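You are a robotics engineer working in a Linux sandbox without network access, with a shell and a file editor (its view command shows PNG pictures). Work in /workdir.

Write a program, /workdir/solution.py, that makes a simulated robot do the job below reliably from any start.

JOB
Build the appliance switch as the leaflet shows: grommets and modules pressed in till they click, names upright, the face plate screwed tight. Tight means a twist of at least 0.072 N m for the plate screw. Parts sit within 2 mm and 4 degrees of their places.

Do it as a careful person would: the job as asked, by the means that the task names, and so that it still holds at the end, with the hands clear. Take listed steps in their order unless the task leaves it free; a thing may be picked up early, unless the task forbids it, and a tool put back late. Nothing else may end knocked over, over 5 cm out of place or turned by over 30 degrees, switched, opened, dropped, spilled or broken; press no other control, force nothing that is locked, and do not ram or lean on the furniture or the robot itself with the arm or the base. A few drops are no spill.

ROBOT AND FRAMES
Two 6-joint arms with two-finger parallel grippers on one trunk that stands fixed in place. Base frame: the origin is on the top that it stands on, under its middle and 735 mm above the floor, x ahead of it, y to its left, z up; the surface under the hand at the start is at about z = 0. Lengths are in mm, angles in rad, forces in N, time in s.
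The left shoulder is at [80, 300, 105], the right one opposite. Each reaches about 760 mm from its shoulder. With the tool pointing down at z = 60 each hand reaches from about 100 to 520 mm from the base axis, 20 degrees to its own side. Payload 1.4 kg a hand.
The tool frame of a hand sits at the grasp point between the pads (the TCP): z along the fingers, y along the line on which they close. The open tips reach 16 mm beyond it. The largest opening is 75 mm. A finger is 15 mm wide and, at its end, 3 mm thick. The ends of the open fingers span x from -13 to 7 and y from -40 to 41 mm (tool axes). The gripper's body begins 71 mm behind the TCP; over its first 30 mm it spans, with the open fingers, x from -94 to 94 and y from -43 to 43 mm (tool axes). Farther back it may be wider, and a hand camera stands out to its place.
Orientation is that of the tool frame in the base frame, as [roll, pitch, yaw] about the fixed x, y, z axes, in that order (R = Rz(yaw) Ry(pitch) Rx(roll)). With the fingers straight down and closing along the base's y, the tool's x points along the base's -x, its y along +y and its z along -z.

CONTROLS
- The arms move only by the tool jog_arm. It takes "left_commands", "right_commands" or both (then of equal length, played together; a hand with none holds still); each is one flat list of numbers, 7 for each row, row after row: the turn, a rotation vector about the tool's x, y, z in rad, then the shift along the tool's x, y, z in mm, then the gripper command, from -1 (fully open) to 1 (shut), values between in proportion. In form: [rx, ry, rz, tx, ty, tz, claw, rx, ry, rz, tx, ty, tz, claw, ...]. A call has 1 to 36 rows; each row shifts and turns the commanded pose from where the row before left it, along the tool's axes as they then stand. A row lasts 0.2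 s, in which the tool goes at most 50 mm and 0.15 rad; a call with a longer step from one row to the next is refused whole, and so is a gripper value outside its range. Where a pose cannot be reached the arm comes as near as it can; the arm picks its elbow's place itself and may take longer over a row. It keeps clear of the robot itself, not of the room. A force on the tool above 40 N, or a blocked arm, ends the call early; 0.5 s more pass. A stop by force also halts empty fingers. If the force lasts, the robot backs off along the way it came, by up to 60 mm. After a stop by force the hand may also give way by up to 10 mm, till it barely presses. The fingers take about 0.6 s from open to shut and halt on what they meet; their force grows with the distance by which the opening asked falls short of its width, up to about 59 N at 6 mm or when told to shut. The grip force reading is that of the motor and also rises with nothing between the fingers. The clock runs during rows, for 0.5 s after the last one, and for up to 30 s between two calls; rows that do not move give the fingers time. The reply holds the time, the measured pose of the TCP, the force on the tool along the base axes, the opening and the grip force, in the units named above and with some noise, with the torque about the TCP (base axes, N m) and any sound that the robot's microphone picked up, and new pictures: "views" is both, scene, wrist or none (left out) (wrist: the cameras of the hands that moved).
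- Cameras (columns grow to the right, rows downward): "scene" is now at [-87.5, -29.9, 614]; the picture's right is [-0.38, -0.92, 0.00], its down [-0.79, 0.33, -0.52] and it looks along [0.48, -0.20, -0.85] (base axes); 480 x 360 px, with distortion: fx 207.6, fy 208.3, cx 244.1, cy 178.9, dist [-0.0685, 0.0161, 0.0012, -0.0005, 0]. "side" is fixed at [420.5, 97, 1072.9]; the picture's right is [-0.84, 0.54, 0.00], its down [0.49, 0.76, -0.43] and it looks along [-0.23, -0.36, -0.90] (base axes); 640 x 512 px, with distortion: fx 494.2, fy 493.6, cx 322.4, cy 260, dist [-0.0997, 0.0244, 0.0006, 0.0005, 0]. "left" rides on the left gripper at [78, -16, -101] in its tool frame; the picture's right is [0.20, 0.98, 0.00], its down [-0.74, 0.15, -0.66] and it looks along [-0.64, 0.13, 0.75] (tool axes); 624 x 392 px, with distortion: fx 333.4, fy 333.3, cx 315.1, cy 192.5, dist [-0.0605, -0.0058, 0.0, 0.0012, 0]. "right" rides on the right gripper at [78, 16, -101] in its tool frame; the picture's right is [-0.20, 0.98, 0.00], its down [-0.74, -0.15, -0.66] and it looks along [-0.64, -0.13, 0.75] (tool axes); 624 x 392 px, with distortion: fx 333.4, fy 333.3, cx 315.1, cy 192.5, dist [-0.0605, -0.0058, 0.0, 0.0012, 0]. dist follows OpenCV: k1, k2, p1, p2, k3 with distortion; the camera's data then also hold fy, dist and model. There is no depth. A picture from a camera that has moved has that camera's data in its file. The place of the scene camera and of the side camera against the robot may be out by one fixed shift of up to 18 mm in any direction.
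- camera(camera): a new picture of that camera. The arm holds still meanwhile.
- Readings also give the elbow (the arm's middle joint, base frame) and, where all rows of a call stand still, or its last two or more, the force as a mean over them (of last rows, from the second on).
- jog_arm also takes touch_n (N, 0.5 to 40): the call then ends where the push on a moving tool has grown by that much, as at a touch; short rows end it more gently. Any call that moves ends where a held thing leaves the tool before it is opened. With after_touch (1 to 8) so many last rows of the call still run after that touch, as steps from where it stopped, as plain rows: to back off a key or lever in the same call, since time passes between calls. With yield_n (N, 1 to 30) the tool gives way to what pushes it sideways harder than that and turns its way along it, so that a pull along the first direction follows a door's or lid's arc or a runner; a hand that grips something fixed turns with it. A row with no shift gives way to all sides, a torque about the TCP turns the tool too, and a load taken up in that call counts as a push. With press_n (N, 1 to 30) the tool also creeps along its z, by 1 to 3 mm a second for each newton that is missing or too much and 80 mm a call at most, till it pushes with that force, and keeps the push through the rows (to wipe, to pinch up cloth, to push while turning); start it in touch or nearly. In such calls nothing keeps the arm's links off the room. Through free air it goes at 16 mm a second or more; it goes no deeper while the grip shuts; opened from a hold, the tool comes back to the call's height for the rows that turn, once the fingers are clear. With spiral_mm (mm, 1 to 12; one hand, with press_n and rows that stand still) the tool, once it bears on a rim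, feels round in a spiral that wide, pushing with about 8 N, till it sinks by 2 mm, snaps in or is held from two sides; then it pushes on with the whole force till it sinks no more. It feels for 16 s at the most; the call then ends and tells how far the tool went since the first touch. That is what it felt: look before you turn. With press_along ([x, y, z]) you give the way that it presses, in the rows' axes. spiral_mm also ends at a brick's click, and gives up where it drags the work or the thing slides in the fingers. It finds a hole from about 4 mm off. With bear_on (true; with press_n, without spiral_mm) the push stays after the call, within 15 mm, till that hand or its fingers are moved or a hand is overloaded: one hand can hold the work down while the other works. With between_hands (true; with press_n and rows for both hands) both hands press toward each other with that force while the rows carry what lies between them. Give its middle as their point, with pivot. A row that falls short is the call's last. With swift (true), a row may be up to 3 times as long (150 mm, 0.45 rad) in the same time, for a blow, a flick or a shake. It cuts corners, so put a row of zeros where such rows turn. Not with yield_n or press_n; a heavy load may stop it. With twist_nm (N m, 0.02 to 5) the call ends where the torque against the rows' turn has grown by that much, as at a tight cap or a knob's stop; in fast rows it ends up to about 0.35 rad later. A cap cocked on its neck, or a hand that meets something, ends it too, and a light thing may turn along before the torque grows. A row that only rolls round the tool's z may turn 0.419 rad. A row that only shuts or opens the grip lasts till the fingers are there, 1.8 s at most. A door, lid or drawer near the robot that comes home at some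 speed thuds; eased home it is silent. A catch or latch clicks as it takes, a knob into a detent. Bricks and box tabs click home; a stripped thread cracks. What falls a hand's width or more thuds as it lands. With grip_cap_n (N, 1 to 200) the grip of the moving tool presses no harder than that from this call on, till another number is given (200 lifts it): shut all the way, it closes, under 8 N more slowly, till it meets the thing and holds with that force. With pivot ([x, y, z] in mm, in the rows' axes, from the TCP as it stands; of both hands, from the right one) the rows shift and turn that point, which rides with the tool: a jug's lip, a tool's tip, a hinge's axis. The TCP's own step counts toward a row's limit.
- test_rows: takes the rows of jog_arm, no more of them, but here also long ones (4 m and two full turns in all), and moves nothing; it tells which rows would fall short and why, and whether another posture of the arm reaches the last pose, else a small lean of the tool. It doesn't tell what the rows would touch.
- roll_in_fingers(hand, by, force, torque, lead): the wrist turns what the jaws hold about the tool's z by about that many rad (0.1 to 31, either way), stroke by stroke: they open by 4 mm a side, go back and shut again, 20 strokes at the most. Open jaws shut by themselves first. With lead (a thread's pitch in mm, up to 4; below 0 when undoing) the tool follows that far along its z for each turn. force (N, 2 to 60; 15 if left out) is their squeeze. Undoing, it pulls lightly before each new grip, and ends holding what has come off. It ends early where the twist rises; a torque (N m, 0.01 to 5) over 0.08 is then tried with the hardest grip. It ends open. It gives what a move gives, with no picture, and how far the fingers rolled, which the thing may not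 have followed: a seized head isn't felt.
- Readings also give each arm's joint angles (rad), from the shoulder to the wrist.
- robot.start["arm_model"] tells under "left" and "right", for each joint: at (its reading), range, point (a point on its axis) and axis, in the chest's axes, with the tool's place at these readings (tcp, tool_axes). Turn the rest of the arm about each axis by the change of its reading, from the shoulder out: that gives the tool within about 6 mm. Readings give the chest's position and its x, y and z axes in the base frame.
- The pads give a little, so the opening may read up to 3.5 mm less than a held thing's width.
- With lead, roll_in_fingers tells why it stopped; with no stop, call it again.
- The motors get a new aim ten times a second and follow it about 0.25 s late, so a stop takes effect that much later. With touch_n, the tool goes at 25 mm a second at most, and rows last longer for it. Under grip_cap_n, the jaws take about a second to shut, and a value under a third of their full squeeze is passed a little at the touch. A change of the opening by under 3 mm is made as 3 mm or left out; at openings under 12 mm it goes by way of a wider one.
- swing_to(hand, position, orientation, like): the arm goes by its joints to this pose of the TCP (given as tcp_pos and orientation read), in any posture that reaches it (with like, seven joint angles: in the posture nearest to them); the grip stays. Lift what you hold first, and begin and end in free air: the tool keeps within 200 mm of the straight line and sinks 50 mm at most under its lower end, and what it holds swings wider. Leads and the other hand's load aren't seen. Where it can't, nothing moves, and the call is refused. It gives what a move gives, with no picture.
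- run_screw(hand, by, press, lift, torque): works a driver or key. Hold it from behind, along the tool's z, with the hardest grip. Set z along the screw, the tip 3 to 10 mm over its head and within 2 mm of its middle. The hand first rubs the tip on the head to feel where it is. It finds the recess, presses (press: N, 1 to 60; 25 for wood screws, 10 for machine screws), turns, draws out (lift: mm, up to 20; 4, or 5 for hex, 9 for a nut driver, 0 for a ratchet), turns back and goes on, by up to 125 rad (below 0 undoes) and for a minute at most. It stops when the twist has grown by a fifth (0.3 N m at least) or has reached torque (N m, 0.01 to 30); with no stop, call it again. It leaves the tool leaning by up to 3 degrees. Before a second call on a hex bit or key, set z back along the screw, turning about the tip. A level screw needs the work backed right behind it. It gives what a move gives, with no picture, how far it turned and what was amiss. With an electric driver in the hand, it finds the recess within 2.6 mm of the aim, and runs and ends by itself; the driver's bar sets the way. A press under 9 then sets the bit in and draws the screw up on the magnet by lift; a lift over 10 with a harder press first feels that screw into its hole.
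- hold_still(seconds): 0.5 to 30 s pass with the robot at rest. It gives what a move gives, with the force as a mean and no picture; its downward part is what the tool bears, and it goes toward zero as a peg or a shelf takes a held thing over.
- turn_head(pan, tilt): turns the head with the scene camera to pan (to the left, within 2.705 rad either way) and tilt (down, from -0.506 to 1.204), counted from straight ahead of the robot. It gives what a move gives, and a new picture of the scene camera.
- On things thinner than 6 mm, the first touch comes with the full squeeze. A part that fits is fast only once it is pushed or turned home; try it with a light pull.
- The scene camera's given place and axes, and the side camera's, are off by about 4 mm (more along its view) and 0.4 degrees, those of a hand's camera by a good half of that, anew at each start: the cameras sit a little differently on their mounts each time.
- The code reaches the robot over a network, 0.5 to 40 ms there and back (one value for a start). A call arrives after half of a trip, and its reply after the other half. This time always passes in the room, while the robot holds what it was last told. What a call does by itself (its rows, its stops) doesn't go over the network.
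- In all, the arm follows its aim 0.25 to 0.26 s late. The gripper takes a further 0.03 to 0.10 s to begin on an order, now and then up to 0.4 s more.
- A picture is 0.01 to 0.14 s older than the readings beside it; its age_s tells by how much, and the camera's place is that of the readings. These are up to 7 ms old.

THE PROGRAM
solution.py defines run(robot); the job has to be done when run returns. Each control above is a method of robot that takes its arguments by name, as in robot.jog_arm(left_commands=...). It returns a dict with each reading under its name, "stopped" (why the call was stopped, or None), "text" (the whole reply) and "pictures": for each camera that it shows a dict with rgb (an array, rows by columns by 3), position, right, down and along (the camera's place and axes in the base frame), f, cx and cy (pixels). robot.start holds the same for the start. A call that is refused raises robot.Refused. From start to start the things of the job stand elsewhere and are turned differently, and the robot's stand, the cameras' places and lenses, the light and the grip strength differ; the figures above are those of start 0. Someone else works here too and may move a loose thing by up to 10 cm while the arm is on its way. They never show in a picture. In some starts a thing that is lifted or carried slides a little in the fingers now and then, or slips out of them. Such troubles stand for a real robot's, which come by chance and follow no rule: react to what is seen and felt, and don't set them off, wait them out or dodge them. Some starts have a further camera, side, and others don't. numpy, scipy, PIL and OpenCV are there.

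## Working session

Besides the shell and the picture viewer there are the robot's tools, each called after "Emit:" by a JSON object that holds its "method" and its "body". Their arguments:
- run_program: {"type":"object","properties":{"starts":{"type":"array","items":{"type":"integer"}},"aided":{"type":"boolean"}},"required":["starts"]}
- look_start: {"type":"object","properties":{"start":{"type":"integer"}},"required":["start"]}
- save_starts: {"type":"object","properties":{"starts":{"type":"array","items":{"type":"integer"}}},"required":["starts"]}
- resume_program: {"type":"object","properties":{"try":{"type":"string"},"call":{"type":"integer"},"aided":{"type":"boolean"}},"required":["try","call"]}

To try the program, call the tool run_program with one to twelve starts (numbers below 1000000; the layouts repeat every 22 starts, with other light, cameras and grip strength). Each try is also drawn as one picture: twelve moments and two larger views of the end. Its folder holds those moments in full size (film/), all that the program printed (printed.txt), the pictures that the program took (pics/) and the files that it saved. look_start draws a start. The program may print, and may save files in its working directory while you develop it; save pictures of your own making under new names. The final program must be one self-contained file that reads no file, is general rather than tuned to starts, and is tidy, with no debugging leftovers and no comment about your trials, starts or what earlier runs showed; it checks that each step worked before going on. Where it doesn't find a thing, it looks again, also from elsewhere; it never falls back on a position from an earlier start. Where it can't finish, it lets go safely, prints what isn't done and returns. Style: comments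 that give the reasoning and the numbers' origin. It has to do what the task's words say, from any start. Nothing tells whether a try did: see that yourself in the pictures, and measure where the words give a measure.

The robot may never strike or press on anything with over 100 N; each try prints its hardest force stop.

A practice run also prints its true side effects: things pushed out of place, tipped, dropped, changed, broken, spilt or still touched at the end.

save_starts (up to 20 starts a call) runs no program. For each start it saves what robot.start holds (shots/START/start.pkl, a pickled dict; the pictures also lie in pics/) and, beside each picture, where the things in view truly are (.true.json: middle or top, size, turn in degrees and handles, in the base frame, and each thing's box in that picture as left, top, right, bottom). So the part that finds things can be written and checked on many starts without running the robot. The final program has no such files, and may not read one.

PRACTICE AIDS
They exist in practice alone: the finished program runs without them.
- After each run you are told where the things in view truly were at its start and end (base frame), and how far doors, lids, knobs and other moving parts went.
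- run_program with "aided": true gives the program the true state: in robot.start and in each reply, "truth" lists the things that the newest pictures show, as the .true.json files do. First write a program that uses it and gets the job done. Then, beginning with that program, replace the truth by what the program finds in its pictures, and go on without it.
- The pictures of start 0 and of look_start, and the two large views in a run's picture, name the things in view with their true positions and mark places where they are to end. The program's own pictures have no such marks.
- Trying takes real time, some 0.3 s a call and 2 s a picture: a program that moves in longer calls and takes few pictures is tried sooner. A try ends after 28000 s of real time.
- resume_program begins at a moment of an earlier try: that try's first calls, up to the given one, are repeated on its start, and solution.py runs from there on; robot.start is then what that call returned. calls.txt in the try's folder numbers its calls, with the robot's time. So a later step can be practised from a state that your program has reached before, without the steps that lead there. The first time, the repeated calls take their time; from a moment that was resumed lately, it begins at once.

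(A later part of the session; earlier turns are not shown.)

```bash
cd /workdir && cat dev10.py && cat ed.py && cat t120.py && cat t121.py
```

```text
# ---- test drops of modules, in motion and leaning
def mods(name): return [(x['centre'],x['yaw'],x['tilt'],x['foot_top_z']) for x in things({'dishes':'dishw'}.get(name,name)) if 'module' in x['name']]
CUR=[None]
def fmt_tipped(s,r,l,h):
    VIEWS[-1].update(tipped=CUR[0])
    return ('last',l[:3,3].round(),'->',None if r is None else ((MODULES,*TIPPED).index(r.kind),r.pose[:3,3].round(1),round(np.degrees(yaw_of(r.pose))),round(np.degrees(tilt_of(r.pose)))),len(s.all(MODULES)),len(s.names),mods(CUR[0]))
trace(Table,'find_tipped',fmt_tipped)
_pb=Builder.put_back
def put_back(s):
    T=s.step.home@inverse(s.held); note('  down at',s.step.home[:3,3].round(),'tilt %.2f'%tilt_of(s.step.home),'tool z',T[:3,2],'room %.1f'%clearance(s.arm.outline(T,48),s.table.obstacles())); _pb(s)
Builder.put_back=put_back
RNG=[]
class Next(Exception): pass
_co=Builder.carry_over
def carry_over(s,T):
    if not RNG: RNG.append(np.random.default_rng(int(abs(s.arm.offsets[1])*1e6)))
    st,arm=s.step,s.arm; st.drops=getattr(st,'drops',0)
    if REAL[0] or not st.name: return _co(s,T)
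    if st.drops<1:
        st.drops+=1
        over = at_height(s.eye.box @ T, st.entry + 14) @ inverse(s.held)
        path=arm.route(over, 85 + max(st.kind.tips, 8) + TIPS)
        P=np.array([arm.chain.forward(q)[0][:2,3] for q in path]); d=np.r_[0,np.cumsum(np.linalg.norm(np.diff(P,axis=0),axis=1))]
        f=RNG[0].uniform(*SHARE); k=int(np.searchsorted(d,f*d[-1]))
        here=arm.chain.forward(path[k]+arm.offsets)[0]; lean=RNG[0].choice([-1,1])*RNG[0].uniform(.35,.75); cant=RNG[0].choice([0,0,.6,-.6])
        z=120 if apart(here,s.eye.box)<230 else RNG[0].uniform(85,120)
        arm.travel(at_height(arm.drawn_in(here,270),z)@pose(rotation=turn([cant,lean*(1-abs(cant)),0])),120)
        arm.grip(60); arm.opening=0
        note('  DROP',round(f,2),s.part()[:3,3].round(),lean,cant)
        st.last,s.held=s.part(),None
        arm.move(arm.leaned(at_height(arm.drawn_in(here,270),125)))
        raise Failed('test drop')
    note('RECOVERED')
    if not QUICK: return _co(s,T)
    s.put_back(); s.table.things.append(Thing(MODULES,st.home,True)); s.table.things[-1].colours=[np.array(COLOURS[st.name])]; s.table.things[-1].match=.9; raise Next
Builder.carry_over=carry_over
QUICK=1; SHARE=(0.0,0.55); REAL=[0]
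_ls=leaflet_steps
def leaflet_steps(): return _ls()[:5] if REAL[0] else [s for s in _ls() if s.name in('tap','hob','freezer','wine') or (not QUICK and s.kind is YOKES)]
def persist2(s,step,adv,*a):
    CUR[0]=step.name
    try: persist(s,step,adv,5)
    except Next: s.table.names.append(step.name); step.seat=moved(step.seat,z=-5000)
    except Failed as e: note('GIVEN UP',str(e)); print('given up',step.title); s.get_clear(); raise KeyboardInterrupt
Builder.persist=persist2
_find=Table.find
def find(s,kind,name=None):
    if name and len(s.all(kind))<len(s.names) and not s.choose(kind,name): raise Failed('not known')
    return _find(s,kind,name)
Table.find=find
Builder.screw_tight=lambda s:None
_fp=Builder.fit_part
def fit_part(s,step):
    b=s.table.built; _fp(s,step)
    if step.seat[2,3]<-100: s.table.built=b
Builder.fit_part=fit_part
_run2=run
def run(robot):
    global LEFT_VIEWS
    t=robot.start['truth']; t=t['things'] if isinstance(t,dict) else t
    REAL[0]=any('tap' in x['name'] and x['centre'][:2]==[233,-470] for x in t)
    if QUICK and not REAL[0]: LEFT_VIEWS=()
    try: _run2(robot)
    except KeyboardInterrupt: print('quick end')
def sub(fn,a,b):
    s=open(fn).read(); assert s.count(a)==1,(fn,a,s.count(a)); open(fn,'w').write(s.replace(a,b))
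def between(fn,a,b,new):
    s=open(fn).read(); i=s.index(a); j=s.index(b,i) if b else len(s); open(fn,'w').write(s[:i]+new+s[j:])
A,B,C,D,E,F,G=('/workdir/src/'+n+'.py' for n in('a_geometry','b_arm','c_vision','d_shapes','e_eye','f_table','g_build'))
from lib import *
from t13 import truth_at
from multiprocessing import Pool
def job(a):
    d,n=a; r=Run('062_start'+d); v=r.view(n); out=[]
    for x in truth_at(r,n):
        if 'module' in x['name'] and x['tilt']>30 and x['centre'][2]<40:
            c=apply(v.box@inverse(flat(355,-295)),x['centre']); px=v.project(c)
            if not v.is_free(px[None],15)[0]: continue
            k=TIPPED[0] if x['centre'][2]<15 else TIPPED[1]
            fits=[k.fit(v,flat(c[0]+dx,c[1]+dy,0,np.radians(x['yaw'])+j*np.pi/2)@pose((0,-6,0)),2) for j in range(4) for dx in(-3,0,3) for dy in(-3,0,3)]
            f=max(fits,key=lambda f:f.match+white_on_black(v,f.pose@k.module))
            ahead=apply(v.camera,(0,-30,250)); t0=time.time(); S=search(v,k.shape,flat(*ahead[:2]),190,k.yaws,k.cell,20); dt=time.time()-t0
            near=[(i,round(float(s),2),round(apart(T,f.pose)),round(np.degrees(wrap(yaw_of(T)-yaw_of(f.pose))))) for i,(s,T) in enumerate(S) if apart(T,f.pose)<25]
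            out.append(f'{d} v{n} k{TIPPED.index(k)} dist {np.linalg.norm(c-v.camera[:3,3]):.0f} m{f.match:.2f}/{f.shown:.1f} wob {white_on_black(v,f.pose@k.module):.2f} z{f.pose[2,3]:.1f} {near} {dt:.1f}s')
    return out
if __name__=='__main__':
    J=[('140',n) for n in [29,32,*range(45,51)]]+[('141',n) for n in range(21,27)]+[('143',n) for n in range(29,47)]+[('144',20)]+[('145',n) for n in range(20,26)]
    with Pool(6) as p:
        for o in p.map(job,J):
            for l in o: print(l)
from lib import *
from t13 import truth_at
ims=[]
for d,n in [('140',29),('140',32),('140',33),('140',34),('140',46),('141',21),('141',22),('141',23),('143',29),('143',30),('144',21),('144',24)]:
    r=Run('062_start'+d); v=r.view(n)
    for x in truth_at(r,n):
        if 'module' in x['name'] and x['tilt']>30 and x['centre'][2]<40:
            c=apply(v.box@inverse(flat(355,-295)),x['centre']); k=TIPPED[0] if x['centre'][2]<15 else TIPPED[1]
            fits=[k.fit(v,flat(c[0]+dx,c[1]+dy,0,np.radians(x['yaw'])+j*np.pi/2)@pose((0,-6,0)),2) for j in range(4) for dx in(-3,0,3) for dy in(-3,0,3)]
            f=max(fits,key=lambda f:f.match+white_on_black(v,f.pose@k.module)); dist=np.linalg.norm(c-v.camera[:3,3]); sc=round(dist/55)
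            im=draw(v,k.shape,f.pose,sc); p=v.project(c)*sc; im=cv2.getRectSubPix(im,(440,400),(round(p[0]),round(p[1])))
            cv2.putText(im,f'{d} v{n} m{f.match:.2f} w{white_on_black(v,f.pose@k.module):.2f} z{f.pose[2,3]:.1f}',(5,20),0,.6,(0,0,255),2); ims.append(im)
tile(ims,4,'v/a.png')
```

```bash
cd /workdir && cat src/a_geometry.py src/b_arm.py
```

```text
"""Builds the appliance switch with the right arm, guided by that arm's hand camera."""
import itertools
from functools import lru_cache, partial

import cv2
import numpy as np
from scipy import ndimage, optimize
from scipy.spatial.transform import Rotation


class Failed(Exception):
    """A step that did not work; the message says what was seen or felt."""


# ---------------------------------------------------------------------------------------------
# Poses: 4 x 4 matrices, in mm and rad
# ---------------------------------------------------------------------------------------------

def turn(vector):
    return cv2.Rodrigues(np.asarray(vector, float))[0]


def pose(position=(0, 0, 0), rotation=None):
    T = np.eye(4)
    T[:3, 3] = position
    if rotation is not None:
        T[:3, :3] = rotation
    return T


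def flat(x=0, y=0, z=0, yaw=0):
    return pose((x, y, z), turn([0, 0, yaw]))


def inverse(T):
    return pose(-T[:3, :3].T @ T[:3, 3], T[:3, :3].T)


def apply(T, points):
    return np.asarray(points, float) @ T[:3, :3].T + T[:3, 3]


def from_step(step):
    """The pose for six numbers: a shift and a rotation vector."""
    return pose(step[:3], turn(step[3:]))


def to_step(T):
    return np.r_[T[:3, 3], Rotation.from_matrix(T[:3, :3]).as_rotvec()]


def gap(goal, now):
    """The shift and the turn, in base axes, that lead from one pose to another."""
    return np.r_[goal[:3, 3] - now[:3, 3], to_step(goal @ inverse(now))[3:]]


def moved(T, x=0, y=0, z=0):
    return pose((x, y, z)) @ T


def at_height(T, z):
    return moved(T, z=z - T[2, 3])


def yaw_of(T):
    return np.arctan2(T[1, 0], T[0, 0])


def tilt_of(T):
    return np.arccos(np.clip(T[2, 2], -1, 1))


def wrap(angle, period=2 * np.pi):
    return (angle + period / 2) % period - period / 2


def heading(angle):
    return np.array([np.cos(angle), np.sin(angle)])


def apart(A, B):
    """The distance of two poses, seen from above."""
    return np.linalg.norm(A[:2, 3] - B[:2, 3])


def hand_at(x, y, z, yaw, lean=0.0):
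    """The tool pointing down, its camera looking along yaw; lean swings the tips that way."""
    return flat(x, y, z, yaw) @ pose(rotation=turn([0, np.pi - lean, 0]))


# ---------------------------------------------------------------------------------------------
# The arm
# ---------------------------------------------------------------------------------------------

JOINTS = [0, 1, 3, 4, 5, 6]                                 # the third of the seven never moves
STIFFNESS = np.array([80, 80, 80, 10, 10, 10]) * 1e3        # N mm/rad: force read over lag read
FRICTION = np.array([5, 10, 11, 11, 7, 6]) * 1e-3           # rad by which a moving joint trails
MOST_SAG = 0.014                                            # rad; more than that is no sag but a touch


def eased(rows):
    """Shares of a way, slow at both ends and nowhere faster than in so many even rows."""
    rows = int(np.ceil(rows * np.pi / 2)) + 1
    return (1 - np.cos(np.arange(1, rows + 1) * np.pi / rows)) / 2


class Chain:
    """The arm's kinematics, from robot.start["arm_model"]."""

    def __init__(self, start, side):
        model, chest = start["arm_model"][side], np.array(start["chest position"])
        self.rest = np.array(model["at"])[JOINTS]
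        self.limits = np.array(model["range"])[JOINTS]
        self.points = np.array(model["point"])[JOINTS] + chest
        axes = np.array(model["axis"])[JOINTS]
        self.axes = axes / np.linalg.norm(axes, axis=1, keepdims=True)
        self.tool = pose(model["tcp"] + chest,
                         Rotation.from_matrix(np.transpose(model["tool_axes"])).as_matrix())

    def forward(self, q):
        """The tool's pose and its Jacobian."""
        R, t, axes, points = np.eye(3), np.zeros(3), [], []
        for axis, point, angle in zip(self.axes, self.points, q - self.rest):
            axes.append(R @ axis)
            points.append(R @ point + t)
            R = R @ turn(axis * angle)
            t = points[-1] - R @ point
        T = pose(t, R) @ self.tool
        return T, np.vstack([np.cross(axes, T[:3, 3] - points).T, np.transpose(axes)])

    def solve(self, goal, q):
        """The joint angles near q that give this pose, or None."""
        for _ in range(40):
            T, J = self.forward(q)
            step = np.linalg.lstsq(J, gap(goal, T), rcond=None)[0]
            if abs(step).max() < 1e-5:
                return q
            q = q + step * min(1, 0.3 / abs(step).max())
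        return None


class Arm:
    """Moves the hand to true poses in spite of joint offsets, sag and friction.

    A joint comes to rest short of its aim by sag + friction in the way it last went. The sag is
    tracked from move to move and both are added to the aim. Since rows are steps from the last
    commanded pose, that pose is kept here as well.
    """

    def __init__(self, robot, side):
        self.robot, self.side = robot, side
        self.chain = Chain(robot.start, side)
        self.axis = self.chain.points[0, :2]        # where the arm's first joint stands
        self.offsets = np.zeros(6)                  # true joint angle minus reading
        self.sag = np.zeros(6)
        self.short = 1.3                            # mm by which land() stops above its aim
        self.ring = 290                             # how far from its axis the hand swings freely
        self.claw = -1.0
        self.heard = ""
        self.read(robot.start)
        self.aim = self.q.copy()

    def read(self, reply):
        """Takes in a reply. Joint and pose readings are merged, each weighed by its noise."""
        self.reply = reply
        q = np.array(reply[self.side + "_joint angles"])[JOINTS]
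        told = pose(reply[self.side + "_tcp_pos"],
                    Rotation.from_euler("xyz", reply[self.side + "_orientation"]).as_matrix())
        T, J = self.chain.forward(q)
        weight = 1 / np.array([0.15] * 3 + [1.5e-3] * 3)
        rows = np.vstack([J * weight[:, None], np.eye(6) / 0.7e-3])
        self.q = q + np.linalg.lstsq(rows, np.r_[gap(told, T) * weight, np.zeros(6)], rcond=None)[0]
        self.opening = reply[self.side + "_opening"]
        self.heard += str(reply.get("heard", ""))

    @property
    def tool(self):
        return self.chain.forward(self.q + self.offsets)[0]

    def joints_for(self, goal, near=None, margin=0.02):
        """The readings at which the hand truly has this pose, or None if it is out of reach."""
        if near is None:
            # The posture at the start, swung toward the goal and rolled to its yaw.
            bearing = np.arctan2(*(goal[:2, 3] - self.axis)[::-1])
            near = np.r_[bearing, self.chain.rest[1:5], wrap(bearing - yaw_of(goal) + np.pi)]
        q = self.chain.solve(goal, near + self.offsets)
        if q is None:
            return None
        q = q - self.offsets
        low, high = self.chain.limits.T
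        return q if ((q > low + margin) & (q < high - margin)).all() else None

    def outline(self, T, opening):
        """Points on the hand at T, and on the wrist's motor: 168 mm behind the TCP that sticks out
        from the roll axis by 100 mm, always away from the arm's foot."""
        hub = apply(T, (-44, 0, -168))
        side = np.r_[heading(np.arctan2(*(hub[:2] - self.axis)[::-1]) + np.pi / 2), 0]
        axes = np.array([np.cross(T[:3, 2], side), side, T[:3, 2]])
        motor = np.array(list(itertools.product(range(0, 106, 15), (-34, -12, 12, 34), (-34, 34))))
        return np.vstack([apply(T, hand_points(opening)), hub + motor @ axes])

    def leaned(self, goal):
        """The pose with the tips swung outward as far as the wrist's range makes necessary."""
        out = goal[:2, 3] - self.axis
        hinge = np.array([out[1], -out[0], 0]) / np.linalg.norm(out)
        for lean in np.arange(0, 0.9, 0.03):
            T = pose(goal[:3, 3], turn(lean * hinge) @ goal[:3, :3])
            if self.joints_for(T, margin=0.035) is not None:
                return T
        raise Failed("a pose is out of reach")

    def rows(self, aims):
        """The rows through these joint aims, as jog_arm takes them; a still row is exactly zero."""
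        poses = [self.chain.forward(aim)[0] for aim in [self.aim, *aims]]
        steps = [to_step(inverse(a) @ b).round(7) for a, b in zip(poses, poses[1:])]
        return {self.side + "_commands": [float(value) for step in steps
                                          for value in (*step[3:], *step[:3], self.claw)]}

    def send(self, aims, **options):
        """Plays a list of joint aims, one to a row."""
        for first in range(0, len(aims), 36):
            some = aims[first:first + 36]
            self.read(self.robot.jog_arm(**self.rows(some), **options))
            self.check()
            self.aim = some[-1]

    def check(self):
        """After a call that ended early, the commanded pose is the measured one."""
        if self.reply["stopped"] or any("out of reach" in key for key in self.reply):
            self.aim = self.q.copy()
            raise Failed(self.reply["stopped"] or "a pose was out of reach")

    def anchor(self, q=None):
        """Makes the commanded pose known again, as it shifts a little whenever the hand bears on
        something. swing_to is the one control that sets it outright."""
        self.aim = (self.q if q is None else q) + self.sag
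        T = self.chain.forward(self.aim)[0]
        self.read(self.robot.swing_to(
            hand=self.side, position=T[:3, 3].tolist(),
            orientation=Rotation.from_matrix(T[:3, :3]).as_euler("xyz").tolist(),
            like=self.reply[self.side + "_joint angles"]))
        self.check()

    def path(self, start, goal, pace, q):
        """Joint angles along a straight line, eased at both ends, at most pace mm to a row."""
        step = gap(goal, start)
        rows = max(np.linalg.norm(step[:3]) / pace, np.linalg.norm(step[3:]) / min(0.13, pace / 200))
        path = []
        for share in eased(rows):
            q = self.joints_for(pose(start[:3, 3] + share * step[:3],
                                     turn(share * step[3:]) @ start[:3, :3]), q)
            if q is None:
                raise Failed("a pose on the way is out of reach")
            path.append(q)
        return path

    def move(self, *goals, pace=40, learn=True, **options):
        """Goes through these poses along straight lines."""
        start, path = self.tool, [self.q]
        for goal in goals:
            path += self.path(start, goal, pace, path[-1])
            start = goal
        self.follow(path, learn, **options)

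    def swing(self, start, end):
        """Joint angles straight from one posture to another, eased at both ends."""
        poses = [self.chain.forward(q)[0] for q in np.linspace(start, end, 11)]
        steps = np.array([to_step(inverse(a) @ b) for a, b in zip(poses, poses[1:])])
        rows = 10 * max(np.linalg.norm(steps[:, :3], axis=1).max() / 40,
                        np.linalg.norm(steps[:, 3:], axis=1).max() / 0.13)
        return [start + share * (end - start) for share in eased(rows)]

    def way_out(self, T, height):
        """The poses that lead from T up to a height and in to where the arm can swing freely."""
        way = [T]
        if T[2, 3] < height - 3:
            way.append(self.leaned(at_height(T, height)))
        if self.reach(T) > self.ring + 1:
            way.append(self.leaned(self.drawn_in(way[-1], self.ring)))
        return way

    def reach(self, T):
        return np.linalg.norm(T[:2, 3] - self.axis)

    def drawn_in(self, T, reach):
        return moved(T, *((T[:2, 3] - self.axis) * min(0, reach / self.reach(T) - 1)))

    def route(self, goal, height=105):
        """The way to a pose over the top of what is on the table, the TCP at this height or more."""
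        start, goal, path = self.tool, self.leaned(goal), [self.q]
        out, back = self.way_out(start, height), self.way_out(goal, height)[::-1]
        for a, b in zip(out, out[1:]):
            path += self.path(a, b, 40, path[-1])
        path += self.swing(path[-1], self.joints_for(back[0]))
        for a, b in zip(back, back[1:]):
            path += self.path(a, b, 40, path[-1])
        return path

    def travel(self, goal, height=105):
        self.follow(self.route(goal, height))

    def keeps_off_itself(self, goal):
        """Asks the robot whether it can go there. It only ever minds poses near the arm's foot."""
        if self.reach(goal) > 200:
            return True
        path = self.route(self.drawn_in(goal, self.reach(goal) - 4))
        aims = [path[k] + self.sag for k in np.linspace(0, len(path) - 1, 12).astype(int)]
        return "fall short" not in self.robot.test_rows(**self.rows(aims))["text"]

    def follow(self, path, learn=True, **options):
        """Plays a path of joint angles. In touch with things, learn is to be off."""
        lag, aims, ways = self.aim - self.q - self.sag, [], np.zeros(6)
        for before, q in zip(path, path[1:]):
            # A joint that turns about first has to be led through its friction; one that hardly
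            # moves keeps its lag, as breaking it loose would only scatter it.
            share = np.clip(abs(q - before) / 0.004, 0, 1)
            lag = lag + share * (np.sign(q - before) * FRICTION * 0.8 - lag)
            ways = ways + share * (np.sign(q - before) - ways)
            aims.append(q + self.sag + np.clip(lag, -1.5 * FRICTION, 1.5 * FRICTION))
        self.send(aims, **options)
        if learn:
            self.learn(0.3 * abs(ways) * (self.aim - self.q - self.sag - ways * FRICTION))

    def learn(self, change):
        self.sag = np.clip(self.sag + change, -MOST_SAG, MOST_SAG)

    def shake(self, q, used=True):
        """Brings the joints in use to q by a dying shake, which frees them from their friction."""
        aim = np.where(used, q + self.sag, self.aim)
        swing = FRICTION * [1, 1, -1, 1, 1, 1] * used       # the elbow against shoulder and wrist
        way = self.swing(self.aim, aim) if abs(aim - self.aim).max() > 0.04 else []
        self.send(way + [aim + swing * size * (-1) ** k for k, size in enumerate(np.linspace(2.8, 0.9, 10))]
                  + [aim])
        self.learn(0.6 * (self.aim - self.q - self.sag) * used)

    def jacobian(self, point):
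        """For a point that rides with the tool."""
        T, J = self.chain.forward(self.q + self.offsets)
        J[:3] += np.cross(J[3:].T, T[:3, :3] @ point).T
        return J

    def settle(self, goal, point=(0, 0, 0), within=0.45, above=8.0, afresh=True):
        """Stops above a goal pose, on the arc on which sink() then brings a point of the tool to
        within so many mm of where the goal has it."""
        allowed = np.array([within, within, 2.5, 0.015, 0.015, 0.008])
        target = self.joints_for(goal, self.q)
        if target is None:
            raise Failed("a pose is out of reach")
        target[1] += above / self.jacobian(point)[2, 1]
        if afresh:
            self.shake(target)
        for _ in range(7):
            # What is left of an error once the shoulder has brought the point down, and the height.
            J = self.jacobian(point)
            J = (J - np.outer(J[:, 1] * [1, 1, 0, 1, 1, 1], J[2]) / J[2, 1]) / allowed[:, None]
            error = J @ (target - self.q)
            if abs(error).max() < 1:
                return
            # Each joint that is shaken comes to rest some 1.5 mrad off: use those that leave least.
            options = []
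            for used in map(np.array, itertools.product((False, True), repeat=6)):
                if used.any():
                    change = np.zeros(6)
                    change[used] = np.linalg.lstsq(J[:, used], error, rcond=None)[0]
                    left = np.sum((error - J @ change) ** 2) + np.sum((1.2e-3 * J[:, used]) ** 2)
                    options.append((left + 0.01 * used.sum() + np.sum((change / 0.03) ** 2), change, used))
            _, change, used = min(options, key=lambda option: option[0])
            self.shake(self.q + change, used)

    def sink(self, depth, point=(0, 0, 0)):
        """Lowers the hand by the shoulder alone. The other joints stay stuck, so the line is kept."""
        change = -depth / self.jacobian(point)[2, 1]
        aim = self.aim.copy()
        aim[1] = self.q[1] + self.sag[1] + change + np.sign(change) * FRICTION[1]
        rows = 2 + int(abs(depth) / 3)
        self.send([self.aim + (aim - self.aim) * (k + 1) / rows for k in range(rows)])

    def level(self, height, within=0.8):
        """Brings the TCP to a height that it is near already, unless something is in the way."""
        sag = self.sag
        for _ in range(5):
            if abs(self.tool[2, 3] - height) < within:
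                return
            self.sink(self.tool[2, 3] - height)
            self.learn(np.eye(6)[1] * 0.7 * np.clip(height - self.tool[2, 3], -2, 2) / self.jacobian((0, 0, 0))[2, 1])
        self.sag = sag

    def land(self, low, high):
        """Drops the TCP from 4 mm above to between two heights; says whether it got there.

        A creeping shoulder sticks and then slips by up to 3 mm. Given one quick step instead, and
        let off while it moves, it stops a little short, with a scatter of 0.6 mm. How far short is
        learnt. The tries aim high, so a miss is seldom a deep one.
        """
        shoulder, rest, goal = np.arange(6) == 1, self.q, 0.75 * high + 0.25 * low
        for _ in range(10):
            self.anchor(np.where(shoulder, self.q, rest))   # the other joints are not to wander
            change = (goal - self.short - self.tool[2, 3]) / self.jacobian((0, 0, 0))[2, 1]
            aim = np.where(shoulder, self.q + change, self.aim)
            self.send([aim + shoulder * 1.2 * FRICTION, aim])
            miss = self.tool[2, 3] - goal
            self.short = np.clip(self.short + 0.25 * np.clip(miss, -1, 1), 0.5, 2.3)
            if low < self.tool[2, 3] < high:
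                return True
            self.sink(miss - 4)
        return False

    def lag_for(self, force, point=(0, 0, 0)):
        """How far the aims must lie beyond the joints for this force at a point of the tool."""
        return self.jacobian(point)[:3].T @ force / STIFFNESS

    def ramp(self, aim, rows):
        self.send([self.aim + (aim - self.aim) * (k + 1) / rows for k in range(rows)])

    def ask(self, opening):
        """Sets the opening in mm for the rows to come; 0 is the hardest grip."""
        self.claw = float(np.clip(1 - opening / 37.5, -1, 1))

    def grip(self, opening):
        self.ask(opening)
        self.send([self.aim])
```

```bash
cd /workdir && cat src/c_vision.py src/d_shapes.py
```

```text
# ---------------------------------------------------------------------------------------------
# Seeing: shapes are lists of edge points, laid over a picture and fitted to its edges
# ---------------------------------------------------------------------------------------------

class Shape:
    """Points on a thing's edges with the edges' directions, and the blocks that may hide them."""

    def __init__(self, *parts):
        self.points, self.along, self.facing = (np.zeros((0, 3)) for _ in range(3))
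        self.blocks = []                            # (pose, half size)
        for shape, T in parts:
            self.add(apply(T, shape.points), shape.along @ T[:3, :3].T, shape.facing @ T[:3, :3].T)
            self.blocks += [(T @ B, half) for B, half in shape.blocks]

    def add(self, points, along, facing=(0, 0, 0)):
        self.points = np.vstack([self.points, points])
        self.along = np.vstack([self.along, np.broadcast_to(along, points.shape)])
        self.facing = np.vstack([self.facing, np.broadcast_to(facing, points.shape)])

    def line(self, a, b, count, trim=1.5, facing=(0, 0, 0)):
        """The ends are left out: corners are rounded and blurred."""
        a, b = np.array(a, float), np.array(b, float)
        length = np.linalg.norm(b - a)
        way, piece = (b - a) / length, (length - 2 * trim) / count
        self.add(a + np.outer(trim + (np.arange(count) + 0.5) * piece, way), way * piece, facing)

    def rectangle(self, x, y, z, half_x, half_y, spacing):
        corners = [(x + a * half_x, y + b * half_y, z) for a, b in ((-1, -1), (1, -1), (1, 1), (-1, 1))]
        for a, b, half in zip(corners, corners[1:] + corners[:1], (half_x, half_y) * 2):
            self.line(a, b, max(2, round(2 * half / spacing)))

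    def circle(self, x, y, z, radius, count, front_only=False):
        angle = np.arange(count) * 2 * np.pi / count
        out = np.c_[np.cos(angle), np.sin(angle), np.zeros(count)]
        self.add(np.array([x, y, z]) + radius * out, np.cross([0, 0, 0.3 * radius], out), out * front_only)

    def block(self, xs, ys, zs):
        spans = np.array([xs, ys, zs], float)
        self.blocks.append((pose(spans.mean(1)), abs(spans[:, 1] - spans[:, 0]) / 2))

    def hides(self, points, eye):
        """Which points lie behind a block. Blocks are taken 0.15 mm smaller to spare their edges."""
        hidden = np.zeros(len(points), bool)
        for B, half in self.blocks:
            back = inverse(B)
            start = apply(back, points)
            ray = apply(back, eye) - start + 1e-9
            a, b = (0.15 - half - start) / ray, (half - 0.15 - start) / ray
            hidden |= np.maximum(np.minimum(a, b).max(1), 0) < np.minimum(np.maximum(a, b).min(1), 1)
        return hidden

    def seen_from(self, eye):
        return ~self.hides(self.points, eye) & (((eye - self.points) * self.facing).sum(1) >= 0)


class View:
    """A picture, the camera's pose, and what stands in front of the things."""

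    def __init__(self, picture, camera):
        self.image = picture["rgb"].astype(np.float32) / 255
        self.focal = np.array([picture["f"], picture.get("fy", picture["f"])])
        self.centre = np.array([picture["cx"], picture["cy"]])
        self.lens = np.array(picture.get("dist", np.zeros(5)), float)
        self.camera = camera
        self.free = np.ones(self.image.shape[:2], np.uint8)

    def pixels(self, points):
        """Where points given in the camera's frame show (OpenCV's lens model)."""
        xy = points[..., :2] / np.maximum(points[..., 2:], 1.0)
        x, y = xy[..., :1], xy[..., 1:]
        r2 = np.minimum(x * x + y * y, 2.5)         # the model folds back far outside the picture
        k1, k2, p1, p2, k3 = self.lens
        skew = np.concatenate([2 * p1 * x * y + p2 * (r2 + 2 * x * x),
                               p1 * (r2 + 2 * y * y) + 2 * p2 * x * y], -1)
        return (xy * (1 + r2 * (k1 + r2 * (k2 + r2 * k3))) + skew) * self.focal + self.centre

    def project(self, points):
        return self.pixels(apply(inverse(self.camera), points))

    def cover(self, points, margin=3):
        """Marks the outline of these points, grown by margin pixels, as not to be used."""
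        hull = cv2.convexHull(np.clip(self.project(points), -3000, 3000).round().astype(np.int32))
        cv2.fillConvexPoly(self.free, hull, 0)
        cv2.polylines(self.free, [hull], True, 0, 2 * margin)

    def show_brass(self):
        """Redraws the picture with brass light and all that is grey dark, the fingers included.
        The ratio of yellow to blue is free of the shades and highlights that hide brass's outline."""
        logs = np.log(cv2.GaussianBlur(self.image, (0, 0), 0.6) + 0.02)
        yellow = cv2.morphologyEx(logs[..., :2].mean(2) - logs[..., 2], cv2.MORPH_CLOSE, np.ones((5, 5), np.uint8))
        self.image = np.dstack([np.clip(yellow - np.percentile(yellow, 25), 0, 0.4) + 0.3] * 3).astype(np.float32)
        self.free[:] = 1

    def is_free(self, pixels, border=3):
        u, v = np.moveaxis(np.clip(pixels, -1, 9999).round().astype(int), -1, 0)
        rows, columns = self.free.shape
        inside = (u >= border) & (u < columns - border) & (v >= border) & (v < rows - border)
        return inside & (self.free[v * inside, u * inside] > 0)

    def sample(self, pixels):
        grid = pixels.reshape(len(pixels), -1, 2).astype(np.float32)
        values = cv2.remap(self.image, grid, None, cv2.INTER_CUBIC, borderMode=cv2.BORDER_REPLICATE)
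        return values.reshape(*pixels.shape[:-1], 3)

    def colours(self, points):
        """The colours at those of the points that show."""
        pixels = self.project(points)
        return self.sample(pixels)[self.is_free(pixels)]

    def visible(self, shape, T, front=None):
        """The numbers of the shape's points that show, with the shape at T."""
        eye, points = self.camera[:3, 3], apply(T, shape.points)
        shown = self.is_free(self.project(points)) & shape.seen_from(apply(inverse(T), eye))
        if front is not None:
            shown &= ~front.hides(points, eye)
        return np.nonzero(shown)[0]

    def edges(self, points, along, reach):
        """For each edge point: the normal, the nearest clear edge within reach pixels along that
        normal, and that edge's contrast."""
        pixels = self.project(points)
        tangent = self.project(points + along / 2) - self.project(points - along / 2)
        normal = tangent[:, ::-1] * [1, -1] / (np.linalg.norm(tangent, axis=1, keepdims=True) + 1e-9)
        steps = np.arange(-reach - 1.5, reach + 1.51, 0.5)
        profile = self.sample(pixels[:, None, None] + normal[:, None, None] * steps[:, None, None]
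                              + tangent[:, None, None] * np.linspace(-0.4, 0.4, 5)[:, None]).mean(2)
        slope = np.linalg.norm(profile[:, 2:] - profile[:, :-2], axis=2)
        peak = (slope[:, 1:-1] > slope[:, :-2]) & (slope[:, 1:-1] >= slope[:, 2:])
        contrast = peak * slope[:, 1:-1] / (np.linalg.norm(profile[:, 2:-2], axis=2) + 0.1)
        steps = steps[2:-2]
        best = (np.minimum(contrast, 0.2) * np.exp(-0.5 * (steps / (0.6 * reach)) ** 2)).argmax(1)
        each = np.arange(len(points))
        a, b, c = (slope[each, best + k] for k in range(3))
        shift = steps[best] + 0.25 * (a - c) / np.minimum(a - 2 * b + c, -1e-6)   # parabola's top
        return normal, pixels + normal * np.clip(shift, -reach, reach)[:, None], contrast[each, best]


class Fit:
    """A shape fitted to a view's edges, starting from a guess.

    spread holds the guess's standard deviations (three shifts, three turns, the shape's axes).
    The result: pose; known, the inverse covariance that the edges alone give; shown, the share of
    the shape's edge points that are in view; match, the share of those that lie on an edge.
    """

    def __init__(self, view, shape, guess, spread, reaches=(6, 4, 3, 2), front=None):
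        self.pose, self.known, self.match = guess, np.zeros((6, 6)), 0.0
        prior = np.diag(1 / np.square(spread))
        nudges = np.array([0.01] * 3 + [1e-4] * 3)
        for reach in reaches:
            shown = view.visible(shape, self.pose, front)
            eye = apply(inverse(self.pose), view.camera[:3, 3])
            self.shown = len(shown) / max(1, shape.seen_from(eye).sum())
            if len(shown) < 6:
                self.match = 0.0
                return
            points = shape.points[shown]
            normal, found, contrast = view.edges(apply(self.pose, points),
                                                 shape.along[shown] @ self.pose[:3, :3].T, reach)

            def misses(T):
                return ((view.project(apply(T, points)) - found) * normal).sum(1)

            for _ in range(3):
                miss = misses(self.pose)
                J = np.transpose([misses(self.pose @ from_step(step)) - miss
                                  for step in np.diag(nudges)]) / nudges
                # An edge is good to about 0.4 px; faint and far-off ones count for less.
                weight = np.clip((contrast - 0.015) / 0.08, 0, 1) / (1 + (miss / (0.2 * reach)) ** 2) / 0.4 ** 2
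                self.known = J.T @ (J * weight[:, None])
                pull = J.T @ (weight * miss) + prior @ to_step(inverse(guess) @ self.pose)
                self.pose = self.pose @ from_step(-np.linalg.solve(self.known + prior, pull))
            self.match = np.mean((abs(misses(self.pose)) < 0.9) & (contrast > 0.025))


def search(view, shape, around, radius, yaws, cell=1.5, count=1, least=0.15):
    """Tries the shape at all places within radius of a pose, in that pose's plane, and turned by
    all yaws. Gives the best places' (score, pose), where 1 is an edge under every point.

    The picture is redrawn as seen from above for each height at which the shape has level edges.
    Edge directions are kept as complex numbers of twice their angle, so that dark-to-light and
    light-to-dark agree and crossing edges count against a place.
    """
    level = abs(shape.along[:, 2]) < 0.3 * np.linalg.norm(shape.along, axis=1)
    points, along = shape.points[level], shape.along[level]
    heights = np.round(points[:, 2] / cell) * cell
    rim, half = int(np.linalg.norm(points[:, :2], axis=1).max() / cell) + 1, int(radius / cell)
    steps, size = np.arange(-half - rim, half + rim + 1) * cell, 2 * half + 1
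    fields = {}
    for height in set(heights):
        pixels = view.project(apply(around, np.stack(np.broadcast_arrays(steps[:, None], steps, height), -1)))
        top = cv2.GaussianBlur(np.sqrt(np.maximum(view.sample(pixels), 0)), (0, 0), 0.7)
        slope = (cv2.Sobel(top, -1, 0, 1) + 1j * cv2.Sobel(top, -1, 1, 0)).astype(np.complex64)
        field = (slope ** 2).sum(2) / ((abs(slope) ** 2).sum(2) + 0.15 ** 2) * view.is_free(pixels)
        fields[height] = ndimage.gaussian_filter(field, 0.6)
    eye = apply(inverse(around), view.camera[:3, 3])
    scores = np.zeros((len(yaws), size, size), np.float32)
    for score, yaw in zip(scores, yaws):
        seen = shape.seen_from(apply(flat(yaw=-yaw), eye))[level]
        cells = np.round(apply(flat(yaw=yaw), points[seen])[:, :2] / cell).astype(int) + rim
        phases = -np.exp(-2j * (np.arctan2(along[seen, 1], along[seen, 0]) + yaw)) / seen.sum()
        for (i, j), height, phase in zip(cells, heights[seen], phases.astype(np.complex64)):
            score += (fields[height][i:i + size, j:j + size] * phase).real
    best = scores.max(0)
    peaks = np.argwhere((best == ndimage.maximum_filter(best, int(16 / cell) | 1)) & (best > least))
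    return [(best[i, j], around @ flat((i - half) * cell, (j - half) * cell, 0, yaws[scores[:, i, j].argmax()]))
            for i, j in sorted(peaks, key=lambda peak: -best[tuple(peak)])[:count]]


# ---------------------------------------------------------------------------------------------
# The things. Sizes are measured from close pictures. Each frame lies in the middle of the thing's
# underside, with x toward the leaflet's top; the box's lies on the table under it.
# ---------------------------------------------------------------------------------------------

FLOOR, LEDGE, RIM = 22.0, 48.0, 60.0        # heights in the box
THICK = 8.0                                 # of yokes and plate
RAILS = 18.0                                # the height at which they are laid out
ROWS = (32.0, -32.0)                        # x of the top and the bottom row
WINDOWS = (40.5, 13.5, -13.5, -40.5)        # y of a row's places, left to right
HOLES = ((12.0, 28.0), (12.0, -28.0))       # for the grommets
POSTS = (60.3, -60.3)                       # y of the screws' posts and of the pins
BEZEL = (17.0, 28.6)                        # a module's white part, over its foot
FLANGE = (7.0, 16.0)                        # a grommet's wide part, over its foot
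TIPS = 15.5                                 # the fingertips' reach beyond the TCP


def box_shape():
    box = Shape()
    box.rectangle(0, 0, 2, 114.9, 114.9, 10)                    # mat
    box.rectangle(0, 0, 20, 100, 100, 8)                        # board
    box.line((88, -100, 20), (88, 100, 20), 24)                 # red stripe
    for height, half in ((20, 69.65), (59.6, 69.65), (59.6, 67.3)):
        box.rectangle(0, 0, height, half, half, 8)              # walls
    box.block((-100, 100), (-100, 100), (2, 20))
    box.block((-67.3, 67.3), (-67.3, 67.3), (20, FLOOR))
    for side, (x, y), post in zip((1, -1), HOLES, POSTS):
        box.circle(x, y, FLOOR, 10, 20)
        box.circle(0, post, RIM, 5.1, 12)
        box.line((-67.3, 54.6 * side, 47.8), (67.3, 54.6 * side, 47.8), 18)
        wall = (67.3 * side, 69.65 * side)
        box.block((-69.65, 69.65), wall, (20, 59.6))
        box.block(wall, (-69.65, 69.65), (20, 59.6))
        box.block((-67.3, 67.3), (54.6 * side, 67.3 * side), (45.8, 47.8))
    return box


def frame_shape(half_x, half_y, windows, window_half, hole):
    """A flat part with windows in a line and a hole at each end."""
    frame = Shape()
    for height in (0.3, THICK - 0.3):                           # the edges are slightly rounded
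        frame.rectangle(0, 0, height, half_x, half_y, 8)
        for x, y in windows:
            frame.rectangle(x, y, height, *window_half, 7)
    for y in POSTS:
        frame.circle(0, y, THICK - 0.3, hole, 8)
    for axis, half in enumerate((half_x, half_y)):
        middles = sorted({window[axis] for window in windows})
        ends = [-half] + [m + s * window_half[axis] for m in middles for s in (-1, 1)] + [half]
        for bar in zip(ends[::2], ends[1::2]):
            spans = [(-half_x, half_x), (-half_y, half_y), (0.3, THICK - 0.3)]
            spans[axis] = bar
            frame.block(*spans)
    return frame


def case_shape():
    """A module without its rocker: the white bezel on the black body."""
    case = Shape()
    for height in BEZEL:
        case.rectangle(0, 0, height, 19.05, 12.3, 6)
    case.rectangle(0, 0, 0, 17.1, 10.85, 6)
    for a, b in itertools.product((-1, 1), repeat=2):
        case.line((17.1 * a, 10.85 * b, 0), (17.1 * a, 10.85 * b, BEZEL[0]), 3)
    case.block((-19.05, 19.05), (-12.3, 12.3), BEZEL)
    case.block((-17.1, 17.1), (-10.85, 10.85), (0, BEZEL[0]))
    return case


def module_shape():
    module, high = case_shape(), BEZEL[1]
    # The rocker lies flat at first and then rises toward the name. On the side that faces the
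    # camera its outline is where it meets the bezel, on the other side it is its upper edge.
    crest = [(-14, high + 1.5), (-3.5, high + 1.5), (6.2, high + 4.9)]
    for side in (-1, 1):
        module.line((-14, 9.1 * side, high), (6.2, 9.1 * side, high), 4, facing=(0, side, 0))
        for (x0, z0), (x1, z1) in zip(crest, crest[1:]):
            module.line((x0, 9.1 * side, z0), (x1, 9.1 * side, z1), 2, 1, facing=(0, -side, 0))
    for (x, z), side in ((crest[0], -1), (crest[2], 1)):
        module.line((x, -9.1, high), (x, 9.1, high), 3, facing=(side, 0, 0))
        module.line((x, -9.1, z), (x, 9.1, z), 3, facing=(-side, 0, 0))
    module.block((0, 6.2), (-9.1, 9.1), (high, high + 3.5))
    return module


def grommet_shape():
    grommet, (low, high) = Shape(), FLANGE
    grommet.circle(0, 0, high, 6.8, 12)                         # bore
    grommet.circle(0, 0, high, 11.02, 24)                       # top, chamfered
    grommet.circle(0, 0, 13.8, 12.91, 24)
    grommet.circle(0, 0, low, 12.91, 24, front_only=True)
    grommet.circle(0, 0, 0, 9.43, 16, front_only=True)          # stem
    for k, (radius, top) in itertools.product(range(4), ((11.6, high), (12.9, 13.8))):
        half = np.array([radius / np.sqrt(2)] * 2 + [(top - low) / 2])
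        grommet.blocks.append((flat(0, 0, (top + low) / 2, k * np.pi / 8), half))
    return grommet


def screw_shape():
    """The outline between the fingers, for a camera on its y side: the sides of the shank, the near
    edge of the foot and the far edge of the head."""
    screw, angles = Shape(), np.linspace(-0.7, 0.7, 7)
    for side in (-1, 1):
        screw.line((2.4 * side, 0, 0), (2.4 * side, 0, 13), 6, 1)
    out = np.c_[np.sin(angles), np.cos(angles), np.zeros(7)]
    for radius, height in ((2.2, 0.6), (-2.9, 20)):
        screw.add(radius * out + [0, 0, height], np.cross([0, 0, 1], out))
    screw.block((-1.5, 1.5), (-1.5, 1.5), (0, 16))
    return screw


def cuboid_shape(half_x, half_y, height):
    cuboid = Shape()
    for z in (0.2, height - 0.2):
        cuboid.rectangle(0, 0, z, half_x, half_y, 6)
    for x, y in itertools.product((-half_x, half_x), (-half_y, half_y)):
        cuboid.line((x, y, 0), (x, y, height), round(height / 10))
    cuboid.block((-half_x, half_x), (-half_y, half_y), (0, height))
    return cuboid


def finger_edges(opening, eye):
    """The fingers' outlines in the tool's frame. The inner one shows only from beside it."""
    fingers = Shape()
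    for side in (-1, 1):
        tip, nail, knee, root, far_tip, far_root = (np.array([
            (5.02, 0.05, 14.59), (5.9, 2.7, 14.68), (6.21, 7.55, -13.25), (6.38, 25.51, -56.35),
            (-7.86, -0.18, 11.97), (-49.33, 2.12, -36.19)]) + [0, opening / 2, 0]) * [1, side, 1]
        fingers.line(tip, nail, 1, 0.5)
        fingers.line(nail, knee, 6)
        fingers.line(knee, root, 8, 3)
        if side * (tip[1] - eye[1]) > 8:
            fingers.line(tip, far_tip, 2)
            fingers.line(far_tip, far_root, 10, 3)
    return fingers


def hand_hulls(opening):
    """Convex pieces that enclose the fingers and their carriage, in the tool's frame."""
    hulls = [list(itertools.product((-90, -5), (-62, 62), (-75, -60)))]
    # Cuts through a finger: its far side (x), its thickness (y) and where the cut lies (z).
    cuts = ((-7, 2.9, TIPS), (-30, 7.6, -13.3), (-70, 25.5, -56.4), (-70, 25.5, -71))
    for side, pair in itertools.product((-1, 1), zip(cuts, cuts[1:])):
        hulls.append([(x, side * (opening / 2 + y), z) for far, thick, z in pair
                      for x in (6.3, far) for y in (0, thick)])
    return hulls


@lru_cache
def hand_points(opening):
    """Points on the fingers and on the gripper's body with its camera, in the tool's frame."""
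    body = list(itertools.product((-94, 105), (-58, 58), (-140, -71)))
    return np.vstack([np.linspace(a, b, 10) for hull in hand_hulls(opening)[1:] + [body]
                      for a, b in itertools.combinations(hull, 2)])


BOX = box_shape()
YOKE = frame_shape(24, 65.5, [(0, y) for y in WINDOWS], (17.4, 11.4), 2.4)
PLATE = frame_shape(73, 73, [(x, 0) for x in ROWS], (19.8, 53.5), 2.7)
MODULE = module_shape()
GROMMET = grommet_shape()
SCREW = screw_shape()
BLOCK = cuboid_shape(15, 35, 20)            # the screws stand in it
STAND = cuboid_shape(35, 52.5, 70)          # the driver stands in it
```

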